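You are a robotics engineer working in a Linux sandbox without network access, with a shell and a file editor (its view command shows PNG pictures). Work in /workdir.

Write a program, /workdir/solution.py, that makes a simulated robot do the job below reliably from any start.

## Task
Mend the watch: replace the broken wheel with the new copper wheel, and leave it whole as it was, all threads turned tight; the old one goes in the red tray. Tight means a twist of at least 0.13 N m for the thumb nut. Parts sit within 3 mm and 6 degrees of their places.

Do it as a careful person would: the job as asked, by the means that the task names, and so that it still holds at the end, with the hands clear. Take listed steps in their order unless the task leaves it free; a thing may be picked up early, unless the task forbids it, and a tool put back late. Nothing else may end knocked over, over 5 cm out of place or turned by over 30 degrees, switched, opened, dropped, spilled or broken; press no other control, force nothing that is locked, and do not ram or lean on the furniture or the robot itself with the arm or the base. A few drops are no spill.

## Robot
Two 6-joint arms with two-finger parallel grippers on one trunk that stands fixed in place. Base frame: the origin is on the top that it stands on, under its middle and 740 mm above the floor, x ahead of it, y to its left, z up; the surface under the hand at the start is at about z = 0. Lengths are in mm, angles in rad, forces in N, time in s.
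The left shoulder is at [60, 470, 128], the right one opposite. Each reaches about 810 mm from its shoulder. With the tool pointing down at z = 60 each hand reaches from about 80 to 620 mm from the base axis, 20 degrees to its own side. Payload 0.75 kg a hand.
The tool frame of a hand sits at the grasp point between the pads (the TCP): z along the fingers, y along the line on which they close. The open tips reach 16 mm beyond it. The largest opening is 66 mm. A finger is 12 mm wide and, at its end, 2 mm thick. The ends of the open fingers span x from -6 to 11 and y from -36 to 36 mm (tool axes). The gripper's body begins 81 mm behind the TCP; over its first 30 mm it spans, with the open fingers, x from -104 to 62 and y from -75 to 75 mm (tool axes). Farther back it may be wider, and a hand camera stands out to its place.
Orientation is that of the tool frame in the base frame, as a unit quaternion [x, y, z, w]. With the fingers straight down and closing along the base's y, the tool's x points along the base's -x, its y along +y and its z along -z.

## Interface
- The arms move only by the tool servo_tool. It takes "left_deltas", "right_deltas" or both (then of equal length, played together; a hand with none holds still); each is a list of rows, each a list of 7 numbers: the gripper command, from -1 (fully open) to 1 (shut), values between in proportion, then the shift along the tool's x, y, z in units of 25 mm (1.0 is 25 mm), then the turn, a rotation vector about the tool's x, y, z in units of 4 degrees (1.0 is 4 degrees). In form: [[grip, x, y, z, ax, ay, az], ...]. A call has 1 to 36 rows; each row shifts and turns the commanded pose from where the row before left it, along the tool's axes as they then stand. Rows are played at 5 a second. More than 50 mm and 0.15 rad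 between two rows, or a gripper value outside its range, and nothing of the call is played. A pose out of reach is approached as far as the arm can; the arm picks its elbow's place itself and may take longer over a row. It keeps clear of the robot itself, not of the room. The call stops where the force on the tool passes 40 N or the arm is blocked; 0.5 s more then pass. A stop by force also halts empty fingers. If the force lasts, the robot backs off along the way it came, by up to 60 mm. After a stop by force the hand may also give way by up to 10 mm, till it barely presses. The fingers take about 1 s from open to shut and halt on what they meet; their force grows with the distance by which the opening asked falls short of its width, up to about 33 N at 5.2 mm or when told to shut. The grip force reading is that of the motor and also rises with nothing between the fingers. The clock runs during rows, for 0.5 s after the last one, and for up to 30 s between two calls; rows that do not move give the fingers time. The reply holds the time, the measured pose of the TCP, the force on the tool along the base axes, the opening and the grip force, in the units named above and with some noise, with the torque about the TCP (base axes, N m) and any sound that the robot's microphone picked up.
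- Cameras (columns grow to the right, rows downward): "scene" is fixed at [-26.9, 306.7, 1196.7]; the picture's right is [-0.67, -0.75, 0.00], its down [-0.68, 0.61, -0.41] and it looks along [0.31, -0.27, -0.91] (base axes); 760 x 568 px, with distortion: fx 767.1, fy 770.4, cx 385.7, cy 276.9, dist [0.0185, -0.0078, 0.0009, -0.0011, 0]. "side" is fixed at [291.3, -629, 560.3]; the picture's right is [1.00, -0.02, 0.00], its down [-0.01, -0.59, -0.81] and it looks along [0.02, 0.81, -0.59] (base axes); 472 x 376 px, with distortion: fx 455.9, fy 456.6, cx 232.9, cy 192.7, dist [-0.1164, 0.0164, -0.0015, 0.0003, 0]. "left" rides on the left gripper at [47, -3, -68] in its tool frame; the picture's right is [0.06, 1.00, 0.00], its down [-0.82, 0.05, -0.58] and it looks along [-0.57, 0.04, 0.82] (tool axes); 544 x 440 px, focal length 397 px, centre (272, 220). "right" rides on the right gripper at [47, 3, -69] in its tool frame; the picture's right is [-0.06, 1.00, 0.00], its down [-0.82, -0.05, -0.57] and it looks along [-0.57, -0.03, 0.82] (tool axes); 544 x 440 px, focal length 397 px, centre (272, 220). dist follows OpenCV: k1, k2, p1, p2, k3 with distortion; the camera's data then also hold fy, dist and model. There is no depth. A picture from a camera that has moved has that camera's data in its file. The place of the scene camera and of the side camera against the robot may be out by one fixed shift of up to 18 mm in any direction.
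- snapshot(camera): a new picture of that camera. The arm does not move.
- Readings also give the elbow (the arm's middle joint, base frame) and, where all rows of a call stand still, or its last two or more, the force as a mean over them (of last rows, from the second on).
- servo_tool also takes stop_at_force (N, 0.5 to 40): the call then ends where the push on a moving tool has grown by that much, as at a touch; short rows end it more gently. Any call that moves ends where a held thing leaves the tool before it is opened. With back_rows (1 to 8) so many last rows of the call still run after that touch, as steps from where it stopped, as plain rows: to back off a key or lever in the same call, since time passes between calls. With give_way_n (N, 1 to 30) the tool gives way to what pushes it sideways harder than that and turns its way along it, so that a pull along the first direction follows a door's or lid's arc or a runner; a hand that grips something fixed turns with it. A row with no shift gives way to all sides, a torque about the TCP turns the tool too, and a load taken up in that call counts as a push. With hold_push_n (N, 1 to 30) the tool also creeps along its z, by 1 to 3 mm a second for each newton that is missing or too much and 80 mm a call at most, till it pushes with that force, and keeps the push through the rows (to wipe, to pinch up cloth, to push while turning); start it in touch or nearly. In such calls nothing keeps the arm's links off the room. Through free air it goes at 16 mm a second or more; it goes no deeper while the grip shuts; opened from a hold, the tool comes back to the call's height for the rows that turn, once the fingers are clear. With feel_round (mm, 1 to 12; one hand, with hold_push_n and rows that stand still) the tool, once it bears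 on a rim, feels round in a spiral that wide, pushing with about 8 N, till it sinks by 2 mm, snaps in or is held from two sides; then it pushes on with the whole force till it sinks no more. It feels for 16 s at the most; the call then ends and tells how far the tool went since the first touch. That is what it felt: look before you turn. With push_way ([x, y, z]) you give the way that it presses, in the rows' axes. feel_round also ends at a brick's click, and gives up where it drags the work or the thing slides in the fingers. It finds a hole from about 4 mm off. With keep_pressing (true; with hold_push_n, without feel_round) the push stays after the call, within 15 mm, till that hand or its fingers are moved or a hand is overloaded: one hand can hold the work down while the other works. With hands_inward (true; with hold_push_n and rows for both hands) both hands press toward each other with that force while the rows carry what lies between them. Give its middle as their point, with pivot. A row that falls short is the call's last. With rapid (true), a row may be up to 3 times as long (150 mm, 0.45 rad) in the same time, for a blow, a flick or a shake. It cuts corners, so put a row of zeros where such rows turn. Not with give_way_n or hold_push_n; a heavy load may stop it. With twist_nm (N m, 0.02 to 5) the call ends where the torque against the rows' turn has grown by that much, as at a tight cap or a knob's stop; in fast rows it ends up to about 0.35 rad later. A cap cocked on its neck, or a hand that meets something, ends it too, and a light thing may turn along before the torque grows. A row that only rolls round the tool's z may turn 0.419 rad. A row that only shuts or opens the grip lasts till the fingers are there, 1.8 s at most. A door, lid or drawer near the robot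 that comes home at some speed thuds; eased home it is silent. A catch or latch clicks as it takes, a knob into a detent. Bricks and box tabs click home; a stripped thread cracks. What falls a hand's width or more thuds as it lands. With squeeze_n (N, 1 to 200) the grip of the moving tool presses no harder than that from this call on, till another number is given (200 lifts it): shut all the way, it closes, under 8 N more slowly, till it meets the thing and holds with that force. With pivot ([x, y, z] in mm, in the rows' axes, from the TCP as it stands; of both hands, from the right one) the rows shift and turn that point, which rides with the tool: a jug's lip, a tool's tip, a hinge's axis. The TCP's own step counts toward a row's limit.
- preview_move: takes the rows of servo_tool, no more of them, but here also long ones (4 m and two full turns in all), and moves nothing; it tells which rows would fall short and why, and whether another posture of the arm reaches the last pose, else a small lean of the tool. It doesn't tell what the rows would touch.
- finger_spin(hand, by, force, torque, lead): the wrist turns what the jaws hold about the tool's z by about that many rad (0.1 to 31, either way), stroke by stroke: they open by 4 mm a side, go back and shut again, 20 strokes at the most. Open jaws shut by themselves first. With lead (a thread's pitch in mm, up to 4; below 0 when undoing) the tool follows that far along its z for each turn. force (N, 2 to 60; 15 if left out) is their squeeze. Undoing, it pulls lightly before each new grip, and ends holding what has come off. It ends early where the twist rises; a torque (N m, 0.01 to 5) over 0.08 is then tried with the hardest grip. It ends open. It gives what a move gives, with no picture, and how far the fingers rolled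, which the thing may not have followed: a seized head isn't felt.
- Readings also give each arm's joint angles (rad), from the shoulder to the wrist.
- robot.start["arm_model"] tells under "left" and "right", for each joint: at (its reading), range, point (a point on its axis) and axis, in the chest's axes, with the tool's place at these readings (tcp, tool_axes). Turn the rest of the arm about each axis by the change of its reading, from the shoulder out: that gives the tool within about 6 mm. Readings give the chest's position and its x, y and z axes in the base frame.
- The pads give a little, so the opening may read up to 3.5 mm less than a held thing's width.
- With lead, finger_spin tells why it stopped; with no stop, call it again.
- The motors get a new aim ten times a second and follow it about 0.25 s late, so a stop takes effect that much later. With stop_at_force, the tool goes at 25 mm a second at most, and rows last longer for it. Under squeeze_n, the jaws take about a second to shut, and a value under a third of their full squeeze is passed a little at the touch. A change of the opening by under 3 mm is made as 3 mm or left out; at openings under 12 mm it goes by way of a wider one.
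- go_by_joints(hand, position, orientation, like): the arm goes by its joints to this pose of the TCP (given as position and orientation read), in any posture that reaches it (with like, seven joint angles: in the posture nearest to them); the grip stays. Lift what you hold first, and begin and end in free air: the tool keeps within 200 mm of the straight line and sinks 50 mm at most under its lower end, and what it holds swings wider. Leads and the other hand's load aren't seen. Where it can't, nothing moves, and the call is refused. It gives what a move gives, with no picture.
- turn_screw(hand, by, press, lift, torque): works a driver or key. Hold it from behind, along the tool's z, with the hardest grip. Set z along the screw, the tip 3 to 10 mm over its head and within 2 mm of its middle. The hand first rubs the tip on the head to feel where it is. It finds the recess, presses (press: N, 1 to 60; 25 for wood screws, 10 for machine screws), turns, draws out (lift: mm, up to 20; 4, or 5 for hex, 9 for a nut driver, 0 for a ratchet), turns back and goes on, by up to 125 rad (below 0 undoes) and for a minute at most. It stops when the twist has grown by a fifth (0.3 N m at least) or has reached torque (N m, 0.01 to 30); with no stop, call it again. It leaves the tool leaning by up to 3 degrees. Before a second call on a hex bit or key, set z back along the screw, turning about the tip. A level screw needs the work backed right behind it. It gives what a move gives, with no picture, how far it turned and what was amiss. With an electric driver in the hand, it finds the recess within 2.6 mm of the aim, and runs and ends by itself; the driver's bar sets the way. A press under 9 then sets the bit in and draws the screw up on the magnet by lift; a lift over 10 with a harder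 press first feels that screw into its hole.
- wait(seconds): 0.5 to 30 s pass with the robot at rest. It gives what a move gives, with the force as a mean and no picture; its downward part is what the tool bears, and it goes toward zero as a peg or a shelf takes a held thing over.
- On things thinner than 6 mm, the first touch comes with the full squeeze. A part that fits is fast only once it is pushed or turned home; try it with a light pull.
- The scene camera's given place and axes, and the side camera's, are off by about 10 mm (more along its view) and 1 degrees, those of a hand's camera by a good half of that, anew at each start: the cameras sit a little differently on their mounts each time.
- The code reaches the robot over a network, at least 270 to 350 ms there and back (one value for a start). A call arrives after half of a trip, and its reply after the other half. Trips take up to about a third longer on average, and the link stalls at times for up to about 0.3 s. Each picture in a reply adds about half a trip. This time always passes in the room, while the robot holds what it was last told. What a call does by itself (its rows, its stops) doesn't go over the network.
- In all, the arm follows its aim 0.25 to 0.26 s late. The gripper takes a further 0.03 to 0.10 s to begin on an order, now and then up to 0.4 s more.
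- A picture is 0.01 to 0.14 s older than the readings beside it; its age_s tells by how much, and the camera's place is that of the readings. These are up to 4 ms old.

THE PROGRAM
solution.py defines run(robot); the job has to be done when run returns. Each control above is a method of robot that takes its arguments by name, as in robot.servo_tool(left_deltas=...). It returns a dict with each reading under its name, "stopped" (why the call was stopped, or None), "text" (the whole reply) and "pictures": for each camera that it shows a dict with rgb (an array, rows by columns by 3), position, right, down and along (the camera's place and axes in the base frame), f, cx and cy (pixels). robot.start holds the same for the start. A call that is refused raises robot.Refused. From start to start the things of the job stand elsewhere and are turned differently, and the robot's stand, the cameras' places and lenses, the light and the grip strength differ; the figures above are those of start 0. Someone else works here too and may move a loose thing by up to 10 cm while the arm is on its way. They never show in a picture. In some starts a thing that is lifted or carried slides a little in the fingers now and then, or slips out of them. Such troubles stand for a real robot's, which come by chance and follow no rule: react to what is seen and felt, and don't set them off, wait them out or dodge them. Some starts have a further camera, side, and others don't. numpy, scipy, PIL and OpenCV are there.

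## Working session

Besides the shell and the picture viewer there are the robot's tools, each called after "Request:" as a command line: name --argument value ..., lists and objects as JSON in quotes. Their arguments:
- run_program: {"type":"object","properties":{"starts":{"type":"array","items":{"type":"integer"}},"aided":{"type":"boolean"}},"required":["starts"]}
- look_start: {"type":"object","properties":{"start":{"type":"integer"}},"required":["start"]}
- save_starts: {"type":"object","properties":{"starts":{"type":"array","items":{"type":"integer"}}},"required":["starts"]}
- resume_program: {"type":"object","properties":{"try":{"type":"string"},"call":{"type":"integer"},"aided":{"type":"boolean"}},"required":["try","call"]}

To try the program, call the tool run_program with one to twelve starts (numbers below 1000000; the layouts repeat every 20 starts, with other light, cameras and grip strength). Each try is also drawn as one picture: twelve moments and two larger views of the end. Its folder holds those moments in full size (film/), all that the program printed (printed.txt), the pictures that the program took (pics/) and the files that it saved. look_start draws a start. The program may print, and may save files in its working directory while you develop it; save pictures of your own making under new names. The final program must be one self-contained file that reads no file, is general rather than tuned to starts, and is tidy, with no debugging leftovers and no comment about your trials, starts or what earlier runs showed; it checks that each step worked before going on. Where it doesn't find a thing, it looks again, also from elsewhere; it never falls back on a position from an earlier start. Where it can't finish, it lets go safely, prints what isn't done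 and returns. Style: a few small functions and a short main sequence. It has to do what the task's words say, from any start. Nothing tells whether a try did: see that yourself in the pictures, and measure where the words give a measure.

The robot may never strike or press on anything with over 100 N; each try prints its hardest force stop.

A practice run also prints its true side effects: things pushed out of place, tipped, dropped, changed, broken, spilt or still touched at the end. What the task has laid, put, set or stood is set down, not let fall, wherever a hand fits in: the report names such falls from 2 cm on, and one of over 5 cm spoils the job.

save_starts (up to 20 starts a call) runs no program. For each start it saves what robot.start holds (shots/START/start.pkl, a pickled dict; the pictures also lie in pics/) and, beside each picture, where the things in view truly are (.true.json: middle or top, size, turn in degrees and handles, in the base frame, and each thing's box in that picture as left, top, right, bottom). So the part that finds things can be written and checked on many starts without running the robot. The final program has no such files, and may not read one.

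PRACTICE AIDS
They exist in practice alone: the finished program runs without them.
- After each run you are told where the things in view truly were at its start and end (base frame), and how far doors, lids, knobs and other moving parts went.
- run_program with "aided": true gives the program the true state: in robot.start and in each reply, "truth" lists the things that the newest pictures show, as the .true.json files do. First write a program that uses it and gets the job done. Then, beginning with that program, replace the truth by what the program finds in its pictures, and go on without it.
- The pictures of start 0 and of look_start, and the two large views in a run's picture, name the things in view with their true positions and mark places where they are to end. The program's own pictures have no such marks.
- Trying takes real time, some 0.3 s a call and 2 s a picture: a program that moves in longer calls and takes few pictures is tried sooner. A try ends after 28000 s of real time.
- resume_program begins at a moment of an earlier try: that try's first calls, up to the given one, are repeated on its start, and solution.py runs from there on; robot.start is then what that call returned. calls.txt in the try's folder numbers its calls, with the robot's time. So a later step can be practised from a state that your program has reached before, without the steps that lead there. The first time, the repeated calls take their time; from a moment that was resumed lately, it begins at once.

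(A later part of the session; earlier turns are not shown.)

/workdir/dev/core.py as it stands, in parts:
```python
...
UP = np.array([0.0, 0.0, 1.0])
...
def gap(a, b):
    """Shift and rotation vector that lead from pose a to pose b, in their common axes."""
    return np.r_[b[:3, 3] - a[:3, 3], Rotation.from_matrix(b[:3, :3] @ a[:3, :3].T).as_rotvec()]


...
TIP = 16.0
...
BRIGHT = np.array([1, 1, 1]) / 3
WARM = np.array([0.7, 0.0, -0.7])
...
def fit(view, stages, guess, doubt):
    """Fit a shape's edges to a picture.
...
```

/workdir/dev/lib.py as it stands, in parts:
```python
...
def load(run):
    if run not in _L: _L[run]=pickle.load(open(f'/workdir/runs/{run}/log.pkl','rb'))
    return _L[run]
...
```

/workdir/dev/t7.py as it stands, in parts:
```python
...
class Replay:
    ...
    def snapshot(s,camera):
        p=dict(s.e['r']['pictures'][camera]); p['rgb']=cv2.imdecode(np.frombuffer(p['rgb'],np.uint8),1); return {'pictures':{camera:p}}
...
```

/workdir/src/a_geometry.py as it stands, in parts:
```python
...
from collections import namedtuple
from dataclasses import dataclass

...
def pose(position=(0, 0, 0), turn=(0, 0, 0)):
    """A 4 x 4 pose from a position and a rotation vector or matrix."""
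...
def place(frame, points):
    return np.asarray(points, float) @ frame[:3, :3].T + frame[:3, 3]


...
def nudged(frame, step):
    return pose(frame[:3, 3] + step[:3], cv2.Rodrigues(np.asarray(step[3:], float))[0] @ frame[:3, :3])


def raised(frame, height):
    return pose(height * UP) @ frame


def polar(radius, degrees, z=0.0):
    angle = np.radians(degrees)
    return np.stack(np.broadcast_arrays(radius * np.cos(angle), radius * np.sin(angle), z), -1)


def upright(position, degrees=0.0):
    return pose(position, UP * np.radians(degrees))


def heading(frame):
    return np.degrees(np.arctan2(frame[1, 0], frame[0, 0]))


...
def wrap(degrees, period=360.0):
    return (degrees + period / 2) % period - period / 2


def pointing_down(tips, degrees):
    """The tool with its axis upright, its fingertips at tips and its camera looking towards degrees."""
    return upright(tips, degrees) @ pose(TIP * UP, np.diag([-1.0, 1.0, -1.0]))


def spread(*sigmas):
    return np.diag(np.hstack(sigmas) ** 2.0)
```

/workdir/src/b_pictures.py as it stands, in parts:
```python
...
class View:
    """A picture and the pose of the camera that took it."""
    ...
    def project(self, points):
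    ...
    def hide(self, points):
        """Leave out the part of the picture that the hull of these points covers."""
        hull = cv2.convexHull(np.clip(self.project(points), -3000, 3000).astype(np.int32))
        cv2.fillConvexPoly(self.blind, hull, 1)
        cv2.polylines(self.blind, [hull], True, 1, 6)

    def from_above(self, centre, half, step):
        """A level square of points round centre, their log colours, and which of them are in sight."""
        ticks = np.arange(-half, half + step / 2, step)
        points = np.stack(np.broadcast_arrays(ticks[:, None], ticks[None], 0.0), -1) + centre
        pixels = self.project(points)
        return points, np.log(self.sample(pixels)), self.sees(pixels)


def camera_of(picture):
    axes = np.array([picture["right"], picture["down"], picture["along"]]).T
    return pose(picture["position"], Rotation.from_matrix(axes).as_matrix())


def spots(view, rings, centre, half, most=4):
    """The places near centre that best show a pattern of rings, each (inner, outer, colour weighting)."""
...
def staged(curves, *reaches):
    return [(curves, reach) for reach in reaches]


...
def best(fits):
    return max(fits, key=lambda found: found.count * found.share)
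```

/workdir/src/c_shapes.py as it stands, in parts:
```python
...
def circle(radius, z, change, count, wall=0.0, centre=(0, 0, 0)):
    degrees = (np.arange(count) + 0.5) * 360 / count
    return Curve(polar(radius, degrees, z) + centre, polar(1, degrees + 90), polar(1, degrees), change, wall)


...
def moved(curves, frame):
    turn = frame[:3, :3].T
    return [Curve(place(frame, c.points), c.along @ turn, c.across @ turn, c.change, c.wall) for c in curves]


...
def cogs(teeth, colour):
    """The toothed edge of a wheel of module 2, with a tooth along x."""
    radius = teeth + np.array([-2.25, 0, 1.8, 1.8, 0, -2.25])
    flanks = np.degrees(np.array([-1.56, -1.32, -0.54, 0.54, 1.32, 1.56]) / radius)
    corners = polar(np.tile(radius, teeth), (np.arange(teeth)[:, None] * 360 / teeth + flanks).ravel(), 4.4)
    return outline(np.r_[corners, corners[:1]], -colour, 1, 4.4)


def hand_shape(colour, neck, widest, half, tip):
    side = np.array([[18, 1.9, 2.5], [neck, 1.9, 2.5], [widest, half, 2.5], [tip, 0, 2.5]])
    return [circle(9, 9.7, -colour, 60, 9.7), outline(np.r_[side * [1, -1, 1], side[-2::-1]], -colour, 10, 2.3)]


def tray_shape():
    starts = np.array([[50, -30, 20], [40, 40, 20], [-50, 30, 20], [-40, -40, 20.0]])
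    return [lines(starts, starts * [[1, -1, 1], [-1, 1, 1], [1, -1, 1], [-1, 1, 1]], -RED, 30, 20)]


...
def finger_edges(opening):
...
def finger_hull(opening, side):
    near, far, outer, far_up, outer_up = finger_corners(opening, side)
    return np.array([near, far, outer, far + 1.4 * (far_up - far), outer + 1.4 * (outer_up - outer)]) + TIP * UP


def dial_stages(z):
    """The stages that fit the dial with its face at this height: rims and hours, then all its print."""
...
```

```bash
cd /workdir/src; cat > d_arm.py <<'E'
# ---------------------------------------------------------------- arms

class Trouble(Exception):
    """A step did not work."""


JOINTS = [0, 1, 3, 4, 5, 6]
LEVERS = np.array([500, 500, 400, 200, 200, 100.0])
ROLL = 2.95
REACH = 560
OPEN = 66


class Arm:
    """One arm, steered in the frame of the watch.

    The joints' readings are off, so every sight of the watch refits their offsets and the arm's
    place. The joints also sag and stick, so fine moves lead them by as much, which is refitted too.
    """

    def __init__(self, robot, side):
        self.robot, self.side = robot, side
        model, chest = robot.start["arm_model"][side], np.array(robot.start["chest position"])
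        self.signs = np.ones(6) if side == "left" else np.array([-1, 1, 1, -1, 1, -1])
        self.zero = np.array(model["at"])[JOINTS] * self.signs
        self.pivots = np.array(model["point"])[JOINTS] + chest
        self.axes = np.array(model["axis"])[JOINTS] * self.signs[:, None]
        self.axes /= norm(self.axes, axis=1)[:, None]
        self.tool_at_zero = pose(model["tcp"] + chest, Rotation.from_matrix(np.transpose(model["tool_axes"])).as_matrix())
        self.home = pointing_down(self.pivots[0] * [1, 1, 0] + [260, 0, 190], 0)
        self.sag = np.array([0, 15, 7.5, 0, 0, 0]) * 1e-3
        self.friction = np.array([3, 12.5, 7.5, 3.2, 4.5, 4]) * 1e-3
        self.base, self.offsets = np.eye(4), np.zeros(6)
        self.doubt = spread([0.035] * 6, 20, 20, 2, 0.003, 0.003, 0.05, [0.008] * 3)
        self.load, self.held, self.width = None, None, OPEN
        self.note(robot.start)
        self.command, self.anchored = self.reading, False
        self.mount = inv(self.reading) @ camera_of(robot.start["pictures"][side])

    # -- kinematics

    def forward(self, joints, slopes=False):
        frame, axes, pivots = np.eye(4), [], []
        for axis, pivot, angle in zip(self.axes, self.pivots, joints - self.zero):
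            axes.append(frame[:3, :3] @ axis)
            pivots.append(place(frame, pivot))
            turn = cv2.Rodrigues(axis * angle)[0]
            frame = frame @ pose(pivot - turn @ pivot, turn)
        frame = frame @ self.tool_at_zero
        return (frame, np.hstack([np.cross(axes, frame[:3, 3] - pivots), axes]).T) if slopes else frame

    def inverse(self, goal, joints):
        for _ in range(40):
            frame, slopes = self.forward(joints, True)
            step = np.linalg.solve(slopes, gap(frame, goal))
            joints = joints + step * min(1.0, 0.3 / (abs(step).max() + 1e-12))
            joints[2] = max(joints[2], 0.02)
            if abs(step).max() < 1e-6:
                break
        return joints

    def joints_for(self, tool):
        """The readings at which the tool truly has this pose."""
        return self.inverse(inv(self.base) @ tool, self.joints + self.offsets) - self.offsets

    @property
    def tool(self):
        return self.base @ self.forward(self.joints + self.offsets)

    @property
    def tips(self):
        return place(self.tool, TIP * UP)

    @property
    def shoulder(self):
        return place(self.base, self.pivots[0]) * [1, 1, 0]

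    def reach(self, points):
        return norm((points - self.shoulder)[..., :2], axis=-1)

    # -- readings and pictures

    def note(self, reply):
        """Take the readings; the tool's pose sharpens those of the joints."""
        self.reply, self.opening = reply, reply[self.side + "_opening"]
        self.reading = pose(reply[self.side + "_position"], Rotation.from_quat(reply[self.side + "_orientation"]).as_matrix())
        coarse = np.array(reply[self.side + "_joint angles"])[JOINTS] * self.signs
        frame, slopes = self.forward(coarse, True)
        weight = np.array([15, 15, 15, 1500, 1500, 1500.0])
        self.joints = coarse + np.linalg.lstsq(np.vstack([slopes * weight[:, None], 1500 * np.eye(6)]),
                                               np.r_[gap(frame, self.reading) * weight, np.zeros(6)], rcond=None)[0]

    def look(self):
        view = View(self.robot.snapshot(camera=self.side)["pictures"][self.side], self.tool @ self.mount)
        for side in (1, -1):
            view.hide(place(self.tool, finger_hull(self.opening, side)))
        return view

    def find_mount(self):
        """Fix where the camera sits on the hand from the outline of the open fingers."""
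        view = View(self.robot.snapshot(camera=self.side)["pictures"][self.side], self.mount)
        stages = staged(finger_edges(self.opening), 20, 12, 6, 3, 2)
        tips = best(fit(view, stages, pose((x, y, TIP + z)), spread([4] * 3, [0.007] * 3))
                    for x in (-7, 0, 7) for y in (-7, 0, 7) for z in (-8, 0, 8))
        if tips.share < 0.7:
            raise Trouble(f"the {self.side} camera does not show the fingers")
        self.mount = pose(TIP * UP) @ inv(tips.pose) @ self.mount

    def corrected(self, change):
        """Joint offsets, base and camera mount after this change of them."""
        about_tips = pose(TIP * UP, change[12:]) @ pose(-TIP * UP)
        return self.offsets + change[:6], pose(change[6:9], change[9:12]) @ self.base, about_tips @ self.mount

    def sight(self, view, stages, starts=(None,), least=60):
        """Find the watch in a view, and correct the arm's errors and the view by it (a Kalman filter)."""
        def apparent(change):
            offsets, base, mount = self.corrected(change)
            return gap(np.eye(4), view.camera @ inv(base @ self.forward(self.joints + offsets) @ mount))

        doubt = self.doubt + spread([0.001] * 6, 0.7, 0.7, 0.1, 0, 0, 0.004, [0] * 3)
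        slope = np.array([apparent(1e-5 * axis) for axis in np.eye(15)]).T / 1e-5
        expected = slope @ doubt @ slope.T
        seen = best(fit(view, stages, np.eye(4), expected, start) for start in starts)
        if seen.count < least or seen.share < 0.55:
            return False
        gain, change = doubt @ slope.T @ inv(expected), np.zeros(15)
        self.doubt = doubt - gain @ (expected - seen.doubt) @ gain.T
        for _ in range(3):
            change += gain @ (gap(np.eye(4), seen.pose) - apparent(change))
        self.offsets, self.base, self.mount = self.corrected(change)
        view.camera = self.tool @ self.mount
        return True

    # -- motion

    def play(self, commands, **options):
        """Send the commanded pose through these poses, one a row. Tells whether it ran to the end."""
        for first in range(0, len(commands), 36):
            rows = []
            for goal in commands[first:first + 36]:
                step = gap(np.eye(4), inv(self.command) @ goal)
                rows.append(np.r_[1 - 2 * self.width / OPEN, step[:3] / 25, np.degrees(step[3:]) / 4].round(7).tolist())
                self.command = goal
            self.note(self.robot.servo_tool(**{self.side + "_deltas": rows}, **options))
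            stopped = self.reply["stopped"] or ""
            if stopped:
                self.command, self.anchored = self.forward(self.joints), False
            if self.load and ("left the tool" in stopped or self.opening < self.load.width - 5):
                part, self.load = self.load, None
                fallen = self.tool @ self.held
                part.pose = upright(fallen[:3, 3] * [1, 1, 0], heading(fallen))
                raise Trouble(f"the {part.name} slipped out of the fingers")
            if stopped and "twist_nm" not in options:
                raise Trouble(f"the {self.side} arm was stopped: {stopped}")
            if stopped:
                return False
        return True

    def anchor(self):
        """Give the arm a known commanded pose where it is. It has none at the start and after a stop."""
        self.command, self.anchored = self.forward(self.joints - self.sag), True
        self.note(self.robot.go_by_joints(hand=self.side, position=self.command[:3, 3].tolist(),
                                          orientation=Rotation.from_matrix(self.command[:3, :3]).as_quat().tolist(),
                                          like=self.reply[self.side + "_joint angles"]))

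    def go(self, tool, stride=20.0):
        """Move straight to a pose, give or take some millimetres, rolling the way the wrist allows."""
        first, last = self.inverse(self.command, self.joints), self.joints_for(tool) - self.sag
        unrolled = first[5] + last[0] - first[0]
        roll = np.clip(wrap(last[5], 2 * np.pi), -ROLL, ROLL) - unrolled
        start, step = self.command, gap(self.command, self.forward(np.r_[last[:5], unrolled]))
        rows = int(max(norm(step[:3]) / stride, (norm(step[3:]) + abs(roll)) / 0.13)) + 1
        commands, joints = [], first
        for share in np.linspace(0, 1, rows + 1)[1:]:
            joints = self.inverse(nudged(start, step * share), joints)
            commands.append(self.forward(joints + [0, 0, 0, 0, 0, share * roll]))
        self.play(commands + commands[-1:])

    def rise(self, height):
        if self.tips[2] < height - 8:
            self.go(raised(self.tool, height - self.tips[2]))
        if not self.anchored:
            self.anchor()

    def travel(self, tool, height):
        """Go up to this height of the fingertips, across, and down to a pose."""
        drop = height - place(tool, TIP * UP)[2]
        if norm(gap(self.tool, tool)[:2]) > 12 or norm(gap(self.tool, tool)[3:]) > 0.3:
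            self.rise(height)
            if drop > 0:
                self.go(raised(tool, drop), 30)
        self.go(tool, 30)

    def glide(self, tool, free=True):
        """Move straight and gently, leading each joint by its friction. Moves in free air refit the lead."""
        start, first, goal = self.tool, self.joints, self.joints_for(tool)
        step = gap(start, tool)
        way = np.sign(goal - first) * (abs(goal - first) * LEVERS > 0.2)
        before, lead = self.inverse(self.command, first), way * self.friction
        aims = [before + share * (first + 0.75 * lead - self.sag - before) for share in (0.7, 1)]
        for share in np.sin(np.linspace(0, np.pi / 2, 7 + int(norm(step[:3]) / 6))[1:]):
            aims.append(self.joints_for(nudged(start, step * share)) + min(1, 0.75 + share / 2) * lead - self.sag)
        self.play([self.forward(aim) for aim in aims + [aims[-1], goal - self.sag]])
        if free:
            miss = abs(way) * np.clip(self.joints - goal, -0.012, 0.012)
            self.sag = self.sag + 0.25 * miss
            self.friction = np.maximum(self.friction - 0.25 * way * miss, 0.001)

    def settle(self, tool, tolerance=0.7, tries=3, span=0):
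        """Glide till the tool is within tolerance, also at span from its axis."""
        for _ in range(tries):
            self.glide(tool)
            miss = gap(self.tool, tool)
            if np.hypot(norm(miss[:2]), span * miss[5]) < tolerance and abs(miss[2]) < 1.3:
                break

    def roll(self, to, width, stride=0.41, shift=0.0, **options):
        """Set the fingers, shift upwards, and roll the wrist joint alone to this angle (rising undoes a nut)."""
        self.width = width
        turn, start = to - self.inverse(self.command, self.joints)[5], raised(self.command, shift)
        angles = np.linspace(0, turn, int(abs(turn) / stride) + 2)
        return self.play([self.command] + [start @ pose(turn=-UP * angle) for angle in angles], **options)

    def set_fingers(self, width, **options):
        self.width = min(width, OPEN)
        self.play([self.command], **options)
E
cat > e_parts.py <<'E'


# ---------------------------------------------------------------- parts

@dataclass(eq=False)
class Part:
    """A loose thing. Its own frame lies at the middle of its foot."""

    name: str
    stages: list                # how to fit its edges
    rings: list                 # how to spot it
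    radius: float
    height: float
    period: float               # it looks the same after this turn
    width: float = 0            # between the shut fingers
    handle: tuple = (0, 0, 3)   # where the fingertips go
    seat: np.ndarray = None     # its place in the watch
    depth: float = 0            # how far above the seat it comes free
    facing: float = 0           # where the camera looks at the seat, if the part's shape leaves that open
    pose: np.ndarray = None

    def at(self, frame, within=3):
        return norm(gap(self.pose, frame)[:3]) < within

    def turned(self, frame, degrees):
        """The pose that looks the same as frame and heads most nearly this way."""
        return frame @ upright((0, 0, 0), self.period * round(wrap(degrees - heading(frame)) / self.period))


def small_part(name, curves, colour, body, *sizes, **details):
    """A part that is spotted as a patch of colour with a radius of body."""
    rings = [(0, 0.85 * body, colour), (body + 6, body + 12, -colour)]
    return Part(name, staged(curves, 14, 8, 4, 3), rings, *sizes, **details)


def wheel(name, colour, **details):
    return small_part(name, [cogs(20, colour)], colour, 20, 22, 9, 18, width=13, handle=(0, 0, 8),
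                      seat=upright(polar(44, 105, 11.8), 6), depth=17, facing=-75, **details)


def watch_parts():
    """The cap, the minute hand, the hour hand, the three nuts and the dial."""
    cap = small_part("cap", [circle(7.85, 8.9, -WARM, 80, 8.9)], WARM, 8, 8, 12, 1, width=14.8,
                     seat=upright(62 * UP), depth=6)
    minute = small_part("minute hand", hand_shape(-WARM, 47, 50.5, 4.8, 58.7), -WARM, 9, 50, 10, 360, width=17.5,
                        seat=upright(51 * UP), depth=17)
    hour = small_part("hour hand", hand_shape(-BRIGHT, 27.4, 33.1, 7.3, 45.3), -BRIGHT, 9, 40, 10, 360, width=17.5,
                      seat=upright(41 * UP, -120), depth=27)
    nuts = [small_part("thumb nut", [circle(10.1, 10.2, -WARM, 100, 10.2)], WARM, 10, 11, 10, 1, width=19.5,
                       seat=upright(polar(72, stud, 40)), depth=10, facing=stud) for stud in STUDS]
    dial = Part("dial", dial_stages(8), [(46, 82, 2 * WARM + BRIGHT), (92, 104, -2 * WARM - BRIGHT)], 86, 8, 360,
                width=44.6, handle=(0, 63, 2.5), seat=upright(32 * UP), depth=18)
    return [cap, minute, hour, *nuts, dial]


def find(view, part, others=(), half=60):
    """Fit a part in a view: where it is thought to be, or else within half of there. Notes where it is."""
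    def trial(guess, depth):
        found = fit(view, part.stages, guess, spread(5, 5, depth, 0.015, 0.015, 0.15))
        stray = abs(found.pose[2, 3] - guess[2, 3]) > 3 * depth or any(other.at(found.pose, 8) for other in others)
        return found._replace(share=0.0) if stray or found.count < 35 else found

    found = trial(part.pose, 3)
    if found.share < 0.65:
        middle = part.height / 2 * UP
        turns = heading(part.pose) + np.arange(0, part.period, 15 if part.period > 90 else 6)
        found = best([found] + [trial(upright(spot - middle, turn), 4) for turn in turns
                                for spot in spots(view, part.rings, part.pose[:3, 3] + middle, half, 3)])
    if found.share > 0.45:
        part.pose = found.pose
    return found.share > 0.45
E
```

```text
(no output)
```

```bash
cd /workdir/src; python3 - <<'E'
s=open('e_parts.py').read()
s=s.replace('''trial(upright(spot - middle, turn), 4) for turn in turns
                                for spot in spots(view, part.rings, part.pose[:3, 3] + middle, half, 3)])''','''trial(upright(spot - middle, turn), 4)
                                for spot in spots(view, part.rings, part.pose[:3, 3] + middle, half, 3) for turn in turns])''')
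open('e_parts.py','w').write(s)
E
cat > f_bench.py <<'E'


# ---------------------------------------------------------------- looking

HIGH = 92   # fingertips at this height carry a part clear over the watch
LOW = 50    # and at this one over all else
CELL = 4


class Bench:
    """The arms and what they know: where the watch and the parts are, and where the table is bare."""

    def __init__(self, robot):
        self.robot = robot
        self.arms = [Arm(robot, "left"), Arm(robot, "right")]
        self.scene_frame = np.eye(4)
        self.stack = watch_parts()
        self.cap, self.minute, self.hour, *self.nuts, self.dial = self.stack
        self.old, self.new = wheel("broken wheel", -RED), wheel("copper wheel", RED)
        self.tray = Part("red tray", staged(tray_shape(), 24, 12, 6, 3), [(0, 36, RED), (66, 74, -RED)], 64, 20, 180)
        self.things = [*self.stack, self.old, self.new, self.tray]
        for part in self.things:
            part.pose = upright((0, 0, 0)) if part.seat is None else part.seat
        self.post_turn = 0.0
        self.cells, self.bare, self.booked = None, False, {}

    def use(self, arm):
        """Send the arms other than this one home."""
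        for other in self.arms:
            home = other.base @ other.home
            if other is not arm and norm(gap(other.tool, home)[:3]) > 40:
                other.rise(HIGH)
                other.go(home, 40)
        return arm

    def arm_for(self, point, wanted=None):
        if wanted and wanted.reach(point) < REACH + 15:
            return wanted
        arm = min(self.arms, key=lambda arm: arm.reach(point))
        if arm.reach(point) > REACH + 30:
            raise Trouble("a part lies out of reach")
        return arm

    def overviews(self):
        """Views of the table: by the fixed camera with the arms out of its way, and then by the hands."""
        self.use(None)
        picture = self.robot.snapshot(camera="scene")["pictures"]["scene"]
        yield View(picture, self.scene_frame @ camera_of(picture))
        for x, y in ((170, 270), (170, 70), (330, 270)):
            for arm in self.arms:
                self.use(arm).travel(arm.base @ pointing_down((x, y * np.sign(arm.pivots[0, 1]), 190), 0), HIGH)
                yield arm.look()

    def find_watch(self):
        """Find the watch from afar and make its frame the one to work in."""
        for view in self.overviews():
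            for centre in spots(view, WATCH_RINGS, np.array([330, 0, 40.0]), 300):
                red = np.log(view.sample(view.project(centre + polar(72, np.arange(360)))[None]))[0] @ RED
                guess = upright(centre - 40 * UP, gaussian_filter1d(red, 3, mode="wrap").argmax())
                found = fit(view, dial_stages(40)[2:], guess, spread(4, 4, 1, 0.01, 0.01, 0.06))
                if found.share > 0.4:
                    self.scene_frame = inv(upright(found.pose[:3, 3] * [1, 1, 0], heading(found.pose)))
                    for arm in self.arms:
                        arm.base = self.scene_frame
                    return
        raise Trouble("the watch is not to be seen")

    def calibrate(self, arm):
        """Look at the dial from three sides."""
        towards = np.degrees(np.arctan2(*-arm.shoulder[1::-1]))
        for turn, height in ((0, 130), (-40, 100), (40, 100)):
            self.use(arm).travel(pointing_down(polar(-70, towards, height), towards + turn), height)
            view = arm.look()
            starts = [None] + [upright(centre - 40 * UP, twist) for centre in spots(view, WATCH_RINGS, 40 * UP, 70, 1)
                               for twist in (-8, 0, 8)]
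            if not arm.sight(view, dial_stages(40), starts, 150):
                raise Trouble(f"the {arm.side} camera does not find the dial")

    def landmarks(self):
        if self.dial.at(self.dial.seat, 2):
            return dial_stages(40)[1:]
        return staged(CASE + moved(CENTRE_WHEEL, upright((0, 0, 0), self.post_turn)), 10, 5, 3, 2)

    def observe(self, arm):
        """A view by the arm's camera; over the watch it also corrects the arm."""
        view = arm.look()
        if norm(arm.tips[:2]) < 110:
            arm.sight(view, self.landmarks())
        return view

    def survey(self, view):
        """Note which cells of the table are bare in this view."""
        self.cells, colours, seen = view.from_above(np.zeros(3), 520, CELL)
        watch = (abs(self.cells[..., :2]).max(-1) < 118) | (norm(self.cells - [135, 0, 0], axis=-1) < 45)
        seen &= norm(self.cells - view.camera[:3, 3], axis=-1) < 1.7 * view.camera[2, 3]
        sample = seen & ~watch & (norm(self.cells, axis=-1) < 330)
        if sample.any():
            tint = colours - np.median(colours[sample], axis=0)
            plain = (abs(tint @ WARM) < 0.13) & (abs(tint @ RED) < 0.13) & (tint @ BRIGHT > -0.6)
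            plain &= abs((tint - cv2.blur(tint, (3, 3))) @ BRIGHT) < 0.1
            self.bare = np.where(seen, plain, self.bare) & ~watch

    def room_for(self, part, arms):
        """The cells where these arms can stand a part, with room for the fingers."""
        room = max(part.radius + 14, 36)
        free = distance_transform_edt(self.bare) * CELL > room
        others = [(thing.pose[:3, 3], thing.radius) for thing in self.things if thing is not part and thing.pose[2, 3] < 8]
        others += [(spot, thing.radius) for thing, spot in self.booked.items() if thing is not part]
        for centre, radius in others:
            free &= norm((self.cells - centre)[..., :2], axis=-1) > room + radius
        for arm in arms:
            free &= (arm.reach(self.cells) > 260) & (arm.reach(self.cells) < REACH - 10)
            free &= place(inv(arm.base), self.cells)[..., 0] > 105
        return free

    def book(self, part, arms, near):
        """Book the free spot nearest to a point for a part. Tells whether there is one."""
        cells = self.cells[self.room_for(part, arms)]
        if len(cells):
            self.booked[part] = cells[norm(cells - near, axis=1).argmin()]
        return len(cells) > 0

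    def others(self, part):
        return [thing for thing in self.things if thing is not part and thing.stages is not part.stages
                and thing.name == part.name]

    def guesses(self, part, half):
        """Poses at which the overviews show something like a part."""
        last, middle = part.pose, part.height / 2 * UP
        for view in self.overviews():
            for spot in spots(view, part.rings, last[:3, 3] * [1, 1, 0] + middle, half, 3):
                guess = upright(spot - middle, heading(last))
                if abs(spot[:2]).max() > 105 and not any(thing.at(guess, 15) for thing in self.things if thing is not part):
                    yield guess

    def grip_for(self, arm, part):
        """The pose of the tool that grips a part where it is."""
        yaw = heading(part.pose)
        if part.period < 360:
            yaw = part.facing if norm(part.pose[:2, 3]) < 90 else heading(arm.base)
        elif part is self.dial:
            yaw += np.degrees(np.arctan2(part.handle[1], part.handle[0])) - 90
        tips = place(part.pose, part.handle) + polar(2.5, yaw)
        beyond = wrap(arm.joints_for(pointing_down(tips, yaw))[5], 2 * np.pi)
        return pointing_down(tips, yaw - np.degrees(beyond - np.clip(beyond, -ROLL, ROLL)))

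    def close_in(self, part, wanted):
        """Bring a hand over the place where a part is thought to be. Gives the arm if the part is there."""
        seated = part.seat is not None and part.at(part.seat, 0.1)
        arm = self.use(self.arm_for(place(part.pose, part.handle), wanted))
        arm.width = OPEN if part.width in (0, self.dial.width) else part.width + 15
        heights = [80] if part is self.tray else [part.depth + 22] if seated else [75, 28]
        for height in heights:
            back = pose((height / 3 - 9, 0, 0))
            arm.travel(raised(self.grip_for(arm, part), height) @ back, HIGH)
            view = self.observe(arm)
            there = find(view, part, self.others(part), 3 if seated else 60)
            if seated:
                part.pose = part.seat = upright(part.seat[:3, 3], heading(part.pose))
            elif not there:
                return None
        return arm

    def locate(self, part, wanted=None):
        """Find a part, also if it was moved or has fallen. Gives the arm that then hangs over it."""
        last = part.pose
        for guess in chain([last], self.guesses(part, 200)):
            part.pose = guess
            arm = self.close_in(part, wanted)
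            if arm:
                return arm
            part.pose = last
        raise Trouble(f"the {part.name} is not to be seen")

    def gauge(self, arm, view):
        """Measure how the part sits in the fingers."""
        part, axes = arm.load, np.kron(np.eye(2), arm.tool[:3, :3])
        doubt = spread(3, 3, 3, 0.03, 0.03, 0.05) if part is self.dial else spread(2, 0.4, 1.2, 0.01, 0.02, 0.06)
        found = fit(view, part.stages, arm.tool @ arm.held, axes @ doubt @ axes.T)
        if found.share > 0.45:
            arm.held = inv(arm.tool) @ found.pose
        return found.share > 0.45
E
sed -i 's/^from dataclasses import dataclass/from dataclasses import dataclass\nfrom itertools import chain/' a_geometry.py
cat > g_job.py <<'E'


# ---------------------------------------------------------------- handling

STROKE = ROLL / np.pi   # mm that a nut travels in one sweep of the wrist
THREAD = 6
TIGHT = 0.19


class Job(Bench):
    """The steps of the work. Each checks itself, raises Trouble if it failed, and can then be tried again."""

    def prepare(self):
        """Learn the arms, find the things, and book a place on the table for each part."""
        for arm in self.arms:
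            arm.anchor()
        self.use(None)
        for arm in self.arms:
            arm.find_mount()
        self.find_watch()
        self.survey(next(self.overviews()))
        for thing in (self.tray, self.new):
            thing.pose = upright((0, 0, 0))
            thing.pose = next(self.guesses(thing, 480), None)
            if thing.pose is None:
                raise Trouble(f"the {thing.name} is not to be seen")
        for arm in self.arms:
            self.calibrate(arm)
        roomy = max(self.arms, key=lambda arm: arm.reach(self.tray.pose[:3, 3]))
        self.dial.handle = min(polar(63, np.arange(30, 360, 60) + 0.0, 2.5), key=lambda point: roomy.reach(point))
        self.dial.handle = polar(63, 90, 2.5)
        views = self.overviews()
        for part in (self.old, self.dial, self.minute, self.hour, self.cap, *self.nuts):
            arms = self.arms if part is self.old else [self.arm_for(place(part.seat, part.handle))]
            while not self.book(part, arms, part.seat[:3, 3]):
                view = next(views, None)
                if view is None:
                    raise Trouble(f"there is no room on the table for the {part.name}")
                self.survey(view)

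    # -- holding

    def grasp(self, arm, part):
        tool = self.grip_for(arm, part)
        arm.settle(raised(tool, part.height + 1), 1.5, 2)
        arm.settle(tool, 0.9, 2)
        arm.set_fingers(0, squeeze_n=200)
        self.hold(arm, part)

    def hold(self, arm, part):
        """Check that the shut fingers have the part, which they have drawn to their middle."""
        if abs(arm.opening - part.width) > 2.5:
            raise Trouble(f"the fingers missed the {part.name}")
        held = inv(arm.tool) @ part.pose
        arm.load, arm.held = part, pose((0, -place(held, part.handle)[1], 0)) @ held

    def release(self, arm):
        """Stop pushing, open the fingers, and draw them off the part."""
        part, arm.load = arm.load, None
        part.pose = arm.tool @ arm.held
        arm.play([arm.forward(arm.joints - arm.sag)] * 2)
        arm.set_fingers(part.width + (22 if part is self.dial else 14))
        arm.glide(raised(arm.tool, 22))

    def lift(self, arm, height):
        """Draw the part straight up. Tells whether it came."""
        goal = raised(arm.tool, height)
        arm.glide(goal, free=False)
        return arm.tool[2, 3] > goal[2, 3] - min(4, height / 2)

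    def take(self, part, wanted=None):
        """Take a part off the watch, or up from wherever it lies. Gives the arm that holds it."""
        arm = self.locate(part, wanted)
        mounted = part.seat is not None and norm(gap(part.pose, part.seat)[:2]) < 3
        self.grasp(arm, part)
        if mounted and part in self.nuts:
            self.unscrew(arm, part)
        free = part.seat[2, 3] + part.depth if mounted else part.pose[2, 3] + 4
        if not self.lift(arm, max(8, free + 5 - (arm.tool @ arm.held)[2, 3])):
            raise Trouble(f"the {part.name} does not come free")
        part.pose = raised(part.pose, 100)
        return arm

    def carry(self, arm, tool):
        """Carry the load to a pose, as low as the things on the way allow."""
        way = np.linspace((arm.tool @ arm.held)[:2, 3], (tool @ arm.held)[:2, 3], 30)
        arm.travel(tool, HIGH if norm(way, axis=1).min() < 115 + arm.load.radius else LOW)

    def tool_over(self, arm, point):
        tool = pointing_down((0, 0, 0), heading(arm.base))
        return pose(point - (tool @ arm.held)[:3, 3]) @ tool

    def set_down(self, arm, point):
        """Stand the load on a point, by touch."""
        tool = self.tool_over(arm, point)
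        self.carry(arm, raised(tool, 24))
        self.gauge(arm, arm.look())
        tool = self.tool_over(arm, point)
        arm.glide(raised(tool, 7))
        for depth in (-4, -9, -14):
            arm.glide(raised(tool, depth), free=False)
            height = arm.tool[2, 3] - tool[2, 3]
            if height > 7:
                self.lift(arm, 20)
                raise Trouble(f"something is in the way of the {arm.load.name}")
            if height > depth + 2.5:
                break
        self.release(arm)

    def park(self, arm, arms=None):
        """Stand the load on its booked spot, or on a new one if that is out of reach."""
        part, arms = arm.load, arms or [arm]
        spot = self.booked.get(part)
        if spot is None or any(each.reach(spot) > REACH for each in arms):
            if not self.book(part, arms, arm.tips):
                raise Trouble(f"there is no room on the table for the {part.name}")
        self.set_down(arm, self.booked[part])

    def fetch(self, part, arm):
        """Get a part into this arm's fingers, by way of the table if only the other arm reaches it."""
        first = self.take(part, arm)
        if first is not arm:
            self.park(first, self.arms)
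            if self.take(part, arm) is not arm:
                raise Trouble(f"the {part.name} lies out of the {arm.side} arm's reach")

    # -- nuts

    def regrip(self, arm, nut, roll):
        """Open the fingers, roll the wrist back, and centre it on the nut."""
        arm.load = None
        arm.roll(roll, 33)
        miss = place(nut.pose, nut.handle) - arm.tips
        arm.play([pose(0.7 * miss @ arm.base[:3, :3]) @ arm.command])

    def stroke(self, arm, nut, way, **options):
        """Turn a nut by one sweep of the wrist, up (1) or down (-1). Tells whether it turned to the end."""
        self.regrip(arm, nut, -way * ROLL)
        done = arm.roll(way * ROLL, 0, shift=way * STROKE, **options)
        height = nut.pose[2, 3] - nut.seat[2, 3] + way * (ROLL + way * arm.joints[5]) / (2 * np.pi)
        nut.pose = raised(nut.seat, np.clip(height, 0, THREAD))
        self.hold(arm, nut)
        return done

    def unscrew(self, arm, nut):
        """Undo a nut till it follows a light pull."""
        for _ in range(12):
            self.stroke(arm, nut, 1)
            if nut.at(raised(nut.seat, THREAD), 0.1):
                gripping = arm.tool
                if self.lift(arm, 5):
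                    return
                arm.glide(gripping, free=False)
        raise Trouble("a thumb nut does not come off")

    def tighten(self, nut):
        """Run a nut down with a light grip, then twist it tight with the full one."""
        arm = self.locate(nut)
        self.grasp(arm, nut)
        for _ in range(12):
            if not self.stroke(arm, nut, -1, squeeze_n=10, twist_nm=0.08):
                arm.play([arm.forward(arm.joints - arm.sag)])
                self.regrip(arm, nut, 0.0)
                arm.set_fingers(0, squeeze_n=200)
                self.hold(arm, nut)
                if not arm.roll(-0.9, 0, 0.03, twist_nm=TIGHT):
                    break
        else:
            raise Trouble("a thumb nut does not get tight")
        self.release(arm)
        self.check(arm, nut, nut.seat)

    # -- building up

    def rehearse(self, arm, part):
        """Look at the open case from where a part will be put in, and see how the centre wheel is turned."""
        last, part.pose = part.pose, part.seat
        tool, part.pose = self.grip_for(arm, part), last
        self.use(arm).width = OPEN
        for height in (70, 40):
            arm.travel(raised(tool, height), HIGH)
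            view = arm.look()
            if not arm.sight(view, staged(CASE, 14, 8, 4, 2)):
                raise Trouble("the open case is not to be seen")
            found = best(fit(view, staged(CENTRE_WHEEL, 6, 3, 2), upright((0, 0, 0), self.post_turn + turn),
                             spread(0.5, 0.5, 0.5, 0.005, 0.005, 0.1)) for turn in (0, -7.5, 7.5, -15, 15))
            if found.share > 0.5:
                self.post_turn = heading(found.pose)

    def aim(self, arm, goal):
        """The pose of the tool that brings the load to a goal, or to one that looks the same."""
        part = arm.load
        if part.period < 360:
            goal = part.turned(goal, heading(pointing_down((0, 0, 0), part.facing) @ arm.held))
        return goal @ inv(arm.held)

    def lower(self, arm, tool, depth):
        """Push the load gently over its post and home. Tells whether it went."""
        for beyond, slack in ((depth - 6, 3), (-4, 6), (-8, 10))[depth < 8:]:
            arm.glide(raised(tool, beyond), free=False)
            height = arm.tool[2, 3] - tool[2, 3]
            if height < 2 and beyond < 0:
                return True
            if height > depth - 2.5:
                return False
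        return False

    def insert(self, arm, goal):
        """Measure the load and the watch from just above, and lower the load to its goal."""
        part = arm.load
        depth = part.seat[2, 3] + part.depth - goal[2, 3]
        self.carry(arm, raised(self.aim(arm, goal), depth + 14))
        for _ in range(3):
            arm.glide(raised(self.aim(arm, goal), depth + 5))
            self.gauge(arm, self.observe(arm))
            tool = self.aim(arm, goal)
            arm.settle(raised(tool, depth + 3), 0.5, 6, 100 * (part is self.dial))
            if self.lower(arm, tool, depth):
                return
            arm.glide(raised(tool, depth + 5), free=False)
        raise Trouble(f"the {part.name} does not go on")

    def check(self, arm, part, goal):
        """See that a part that was let go sits at its goal."""
        arm.rise(0)
        goal = part.turned(goal, heading(part.pose))
        view = arm.look()
        if part is not self.dial:
            arm.sight(view, self.landmarks())
        found = fit(view, part.stages, goal, spread(0.6, 0.6, 3, 0.015, 0.015, 0.08))
        miss = gap(goal, found.pose)
        part.pose = found.pose
        if found.share < 0.35 or norm(miss[:3]) > 2 or (part.period == 360 and abs(miss[5]) > 0.07):
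            raise Trouble(f"the {part.name} does not sit in its place")

    # -- steps

    def take_off(self, part):
        self.park(self.take(part))

    def discard(self, part):
        arm = self.locate(self.tray)
        self.fetch(part, arm)
        self.set_down(arm, self.tray.pose[:3, 3] + 4 * UP)
        self.booked[self.new] = self.booked.pop(part)

    def put_on(self, part):
        arm, goal = self.arm_for(place(part.seat, part.handle)), part.seat
        if part in (self.new, self.dial):
            self.rehearse(arm, part)
        if part is self.new:
            goal = goal @ upright((0, 0, 0), -1.2 * self.post_turn)
        if part in self.nuts:
            goal = raised(goal, THREAD)
        self.fetch(part, arm)
        self.gauge(arm, arm.look())
        self.insert(arm, goal)
        self.release(arm)
        self.check(arm, part, goal)

    def let_go(self):
        """After trouble: stand down what a hand holds, and bring the fingers clear."""
        for arm in self.arms:
            if arm.load and (arm.tool @ arm.held)[2, 3] < arm.load.seat[2, 3] + arm.load.depth - 2 and norm(arm.tips[:2]) < 90:
                self.release(arm)
            elif arm.load:
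                self.park(arm)
            elif arm.tips[2] < HIGH - 8:
                arm.set_fingers(max(33, arm.opening + 14))
                arm.glide(raised(arm.tool, 20))
            arm.rise(HIGH)


def attempt(job, step, *parts):
    """Do a step, starting it afresh after trouble."""
    for tries_left in (3, 2, 1, 0):
        try:
            return step(*parts)
        except Trouble as trouble:
            print(f"{trouble}; trying again" if tries_left else trouble)
            job.let_go()
            if not tries_left:
                raise


def run(robot):
    job = Job(robot)
    steps = [(job.prepare,), *((job.take_off, part) for part in job.stack), (job.discard, job.old), (job.put_on, job.new),
             (job.put_on, job.dial), *((step, nut) for nut in job.nuts for step in (job.put_on, job.tighten)),
             (job.put_on, job.hour), (job.put_on, job.minute), (job.put_on, job.cap)]
    try:
        while steps:
            attempt(job, *steps[0])
            del steps[0]
    except (Trouble, robot.Refused):
        print("Not done:", "; ".join(" ".join([step.__name__.replace("_", " "), *(part.name for part in parts)])
                                     for step, *parts in steps))
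    job.use(None)
E
```

```text
(no output)
```

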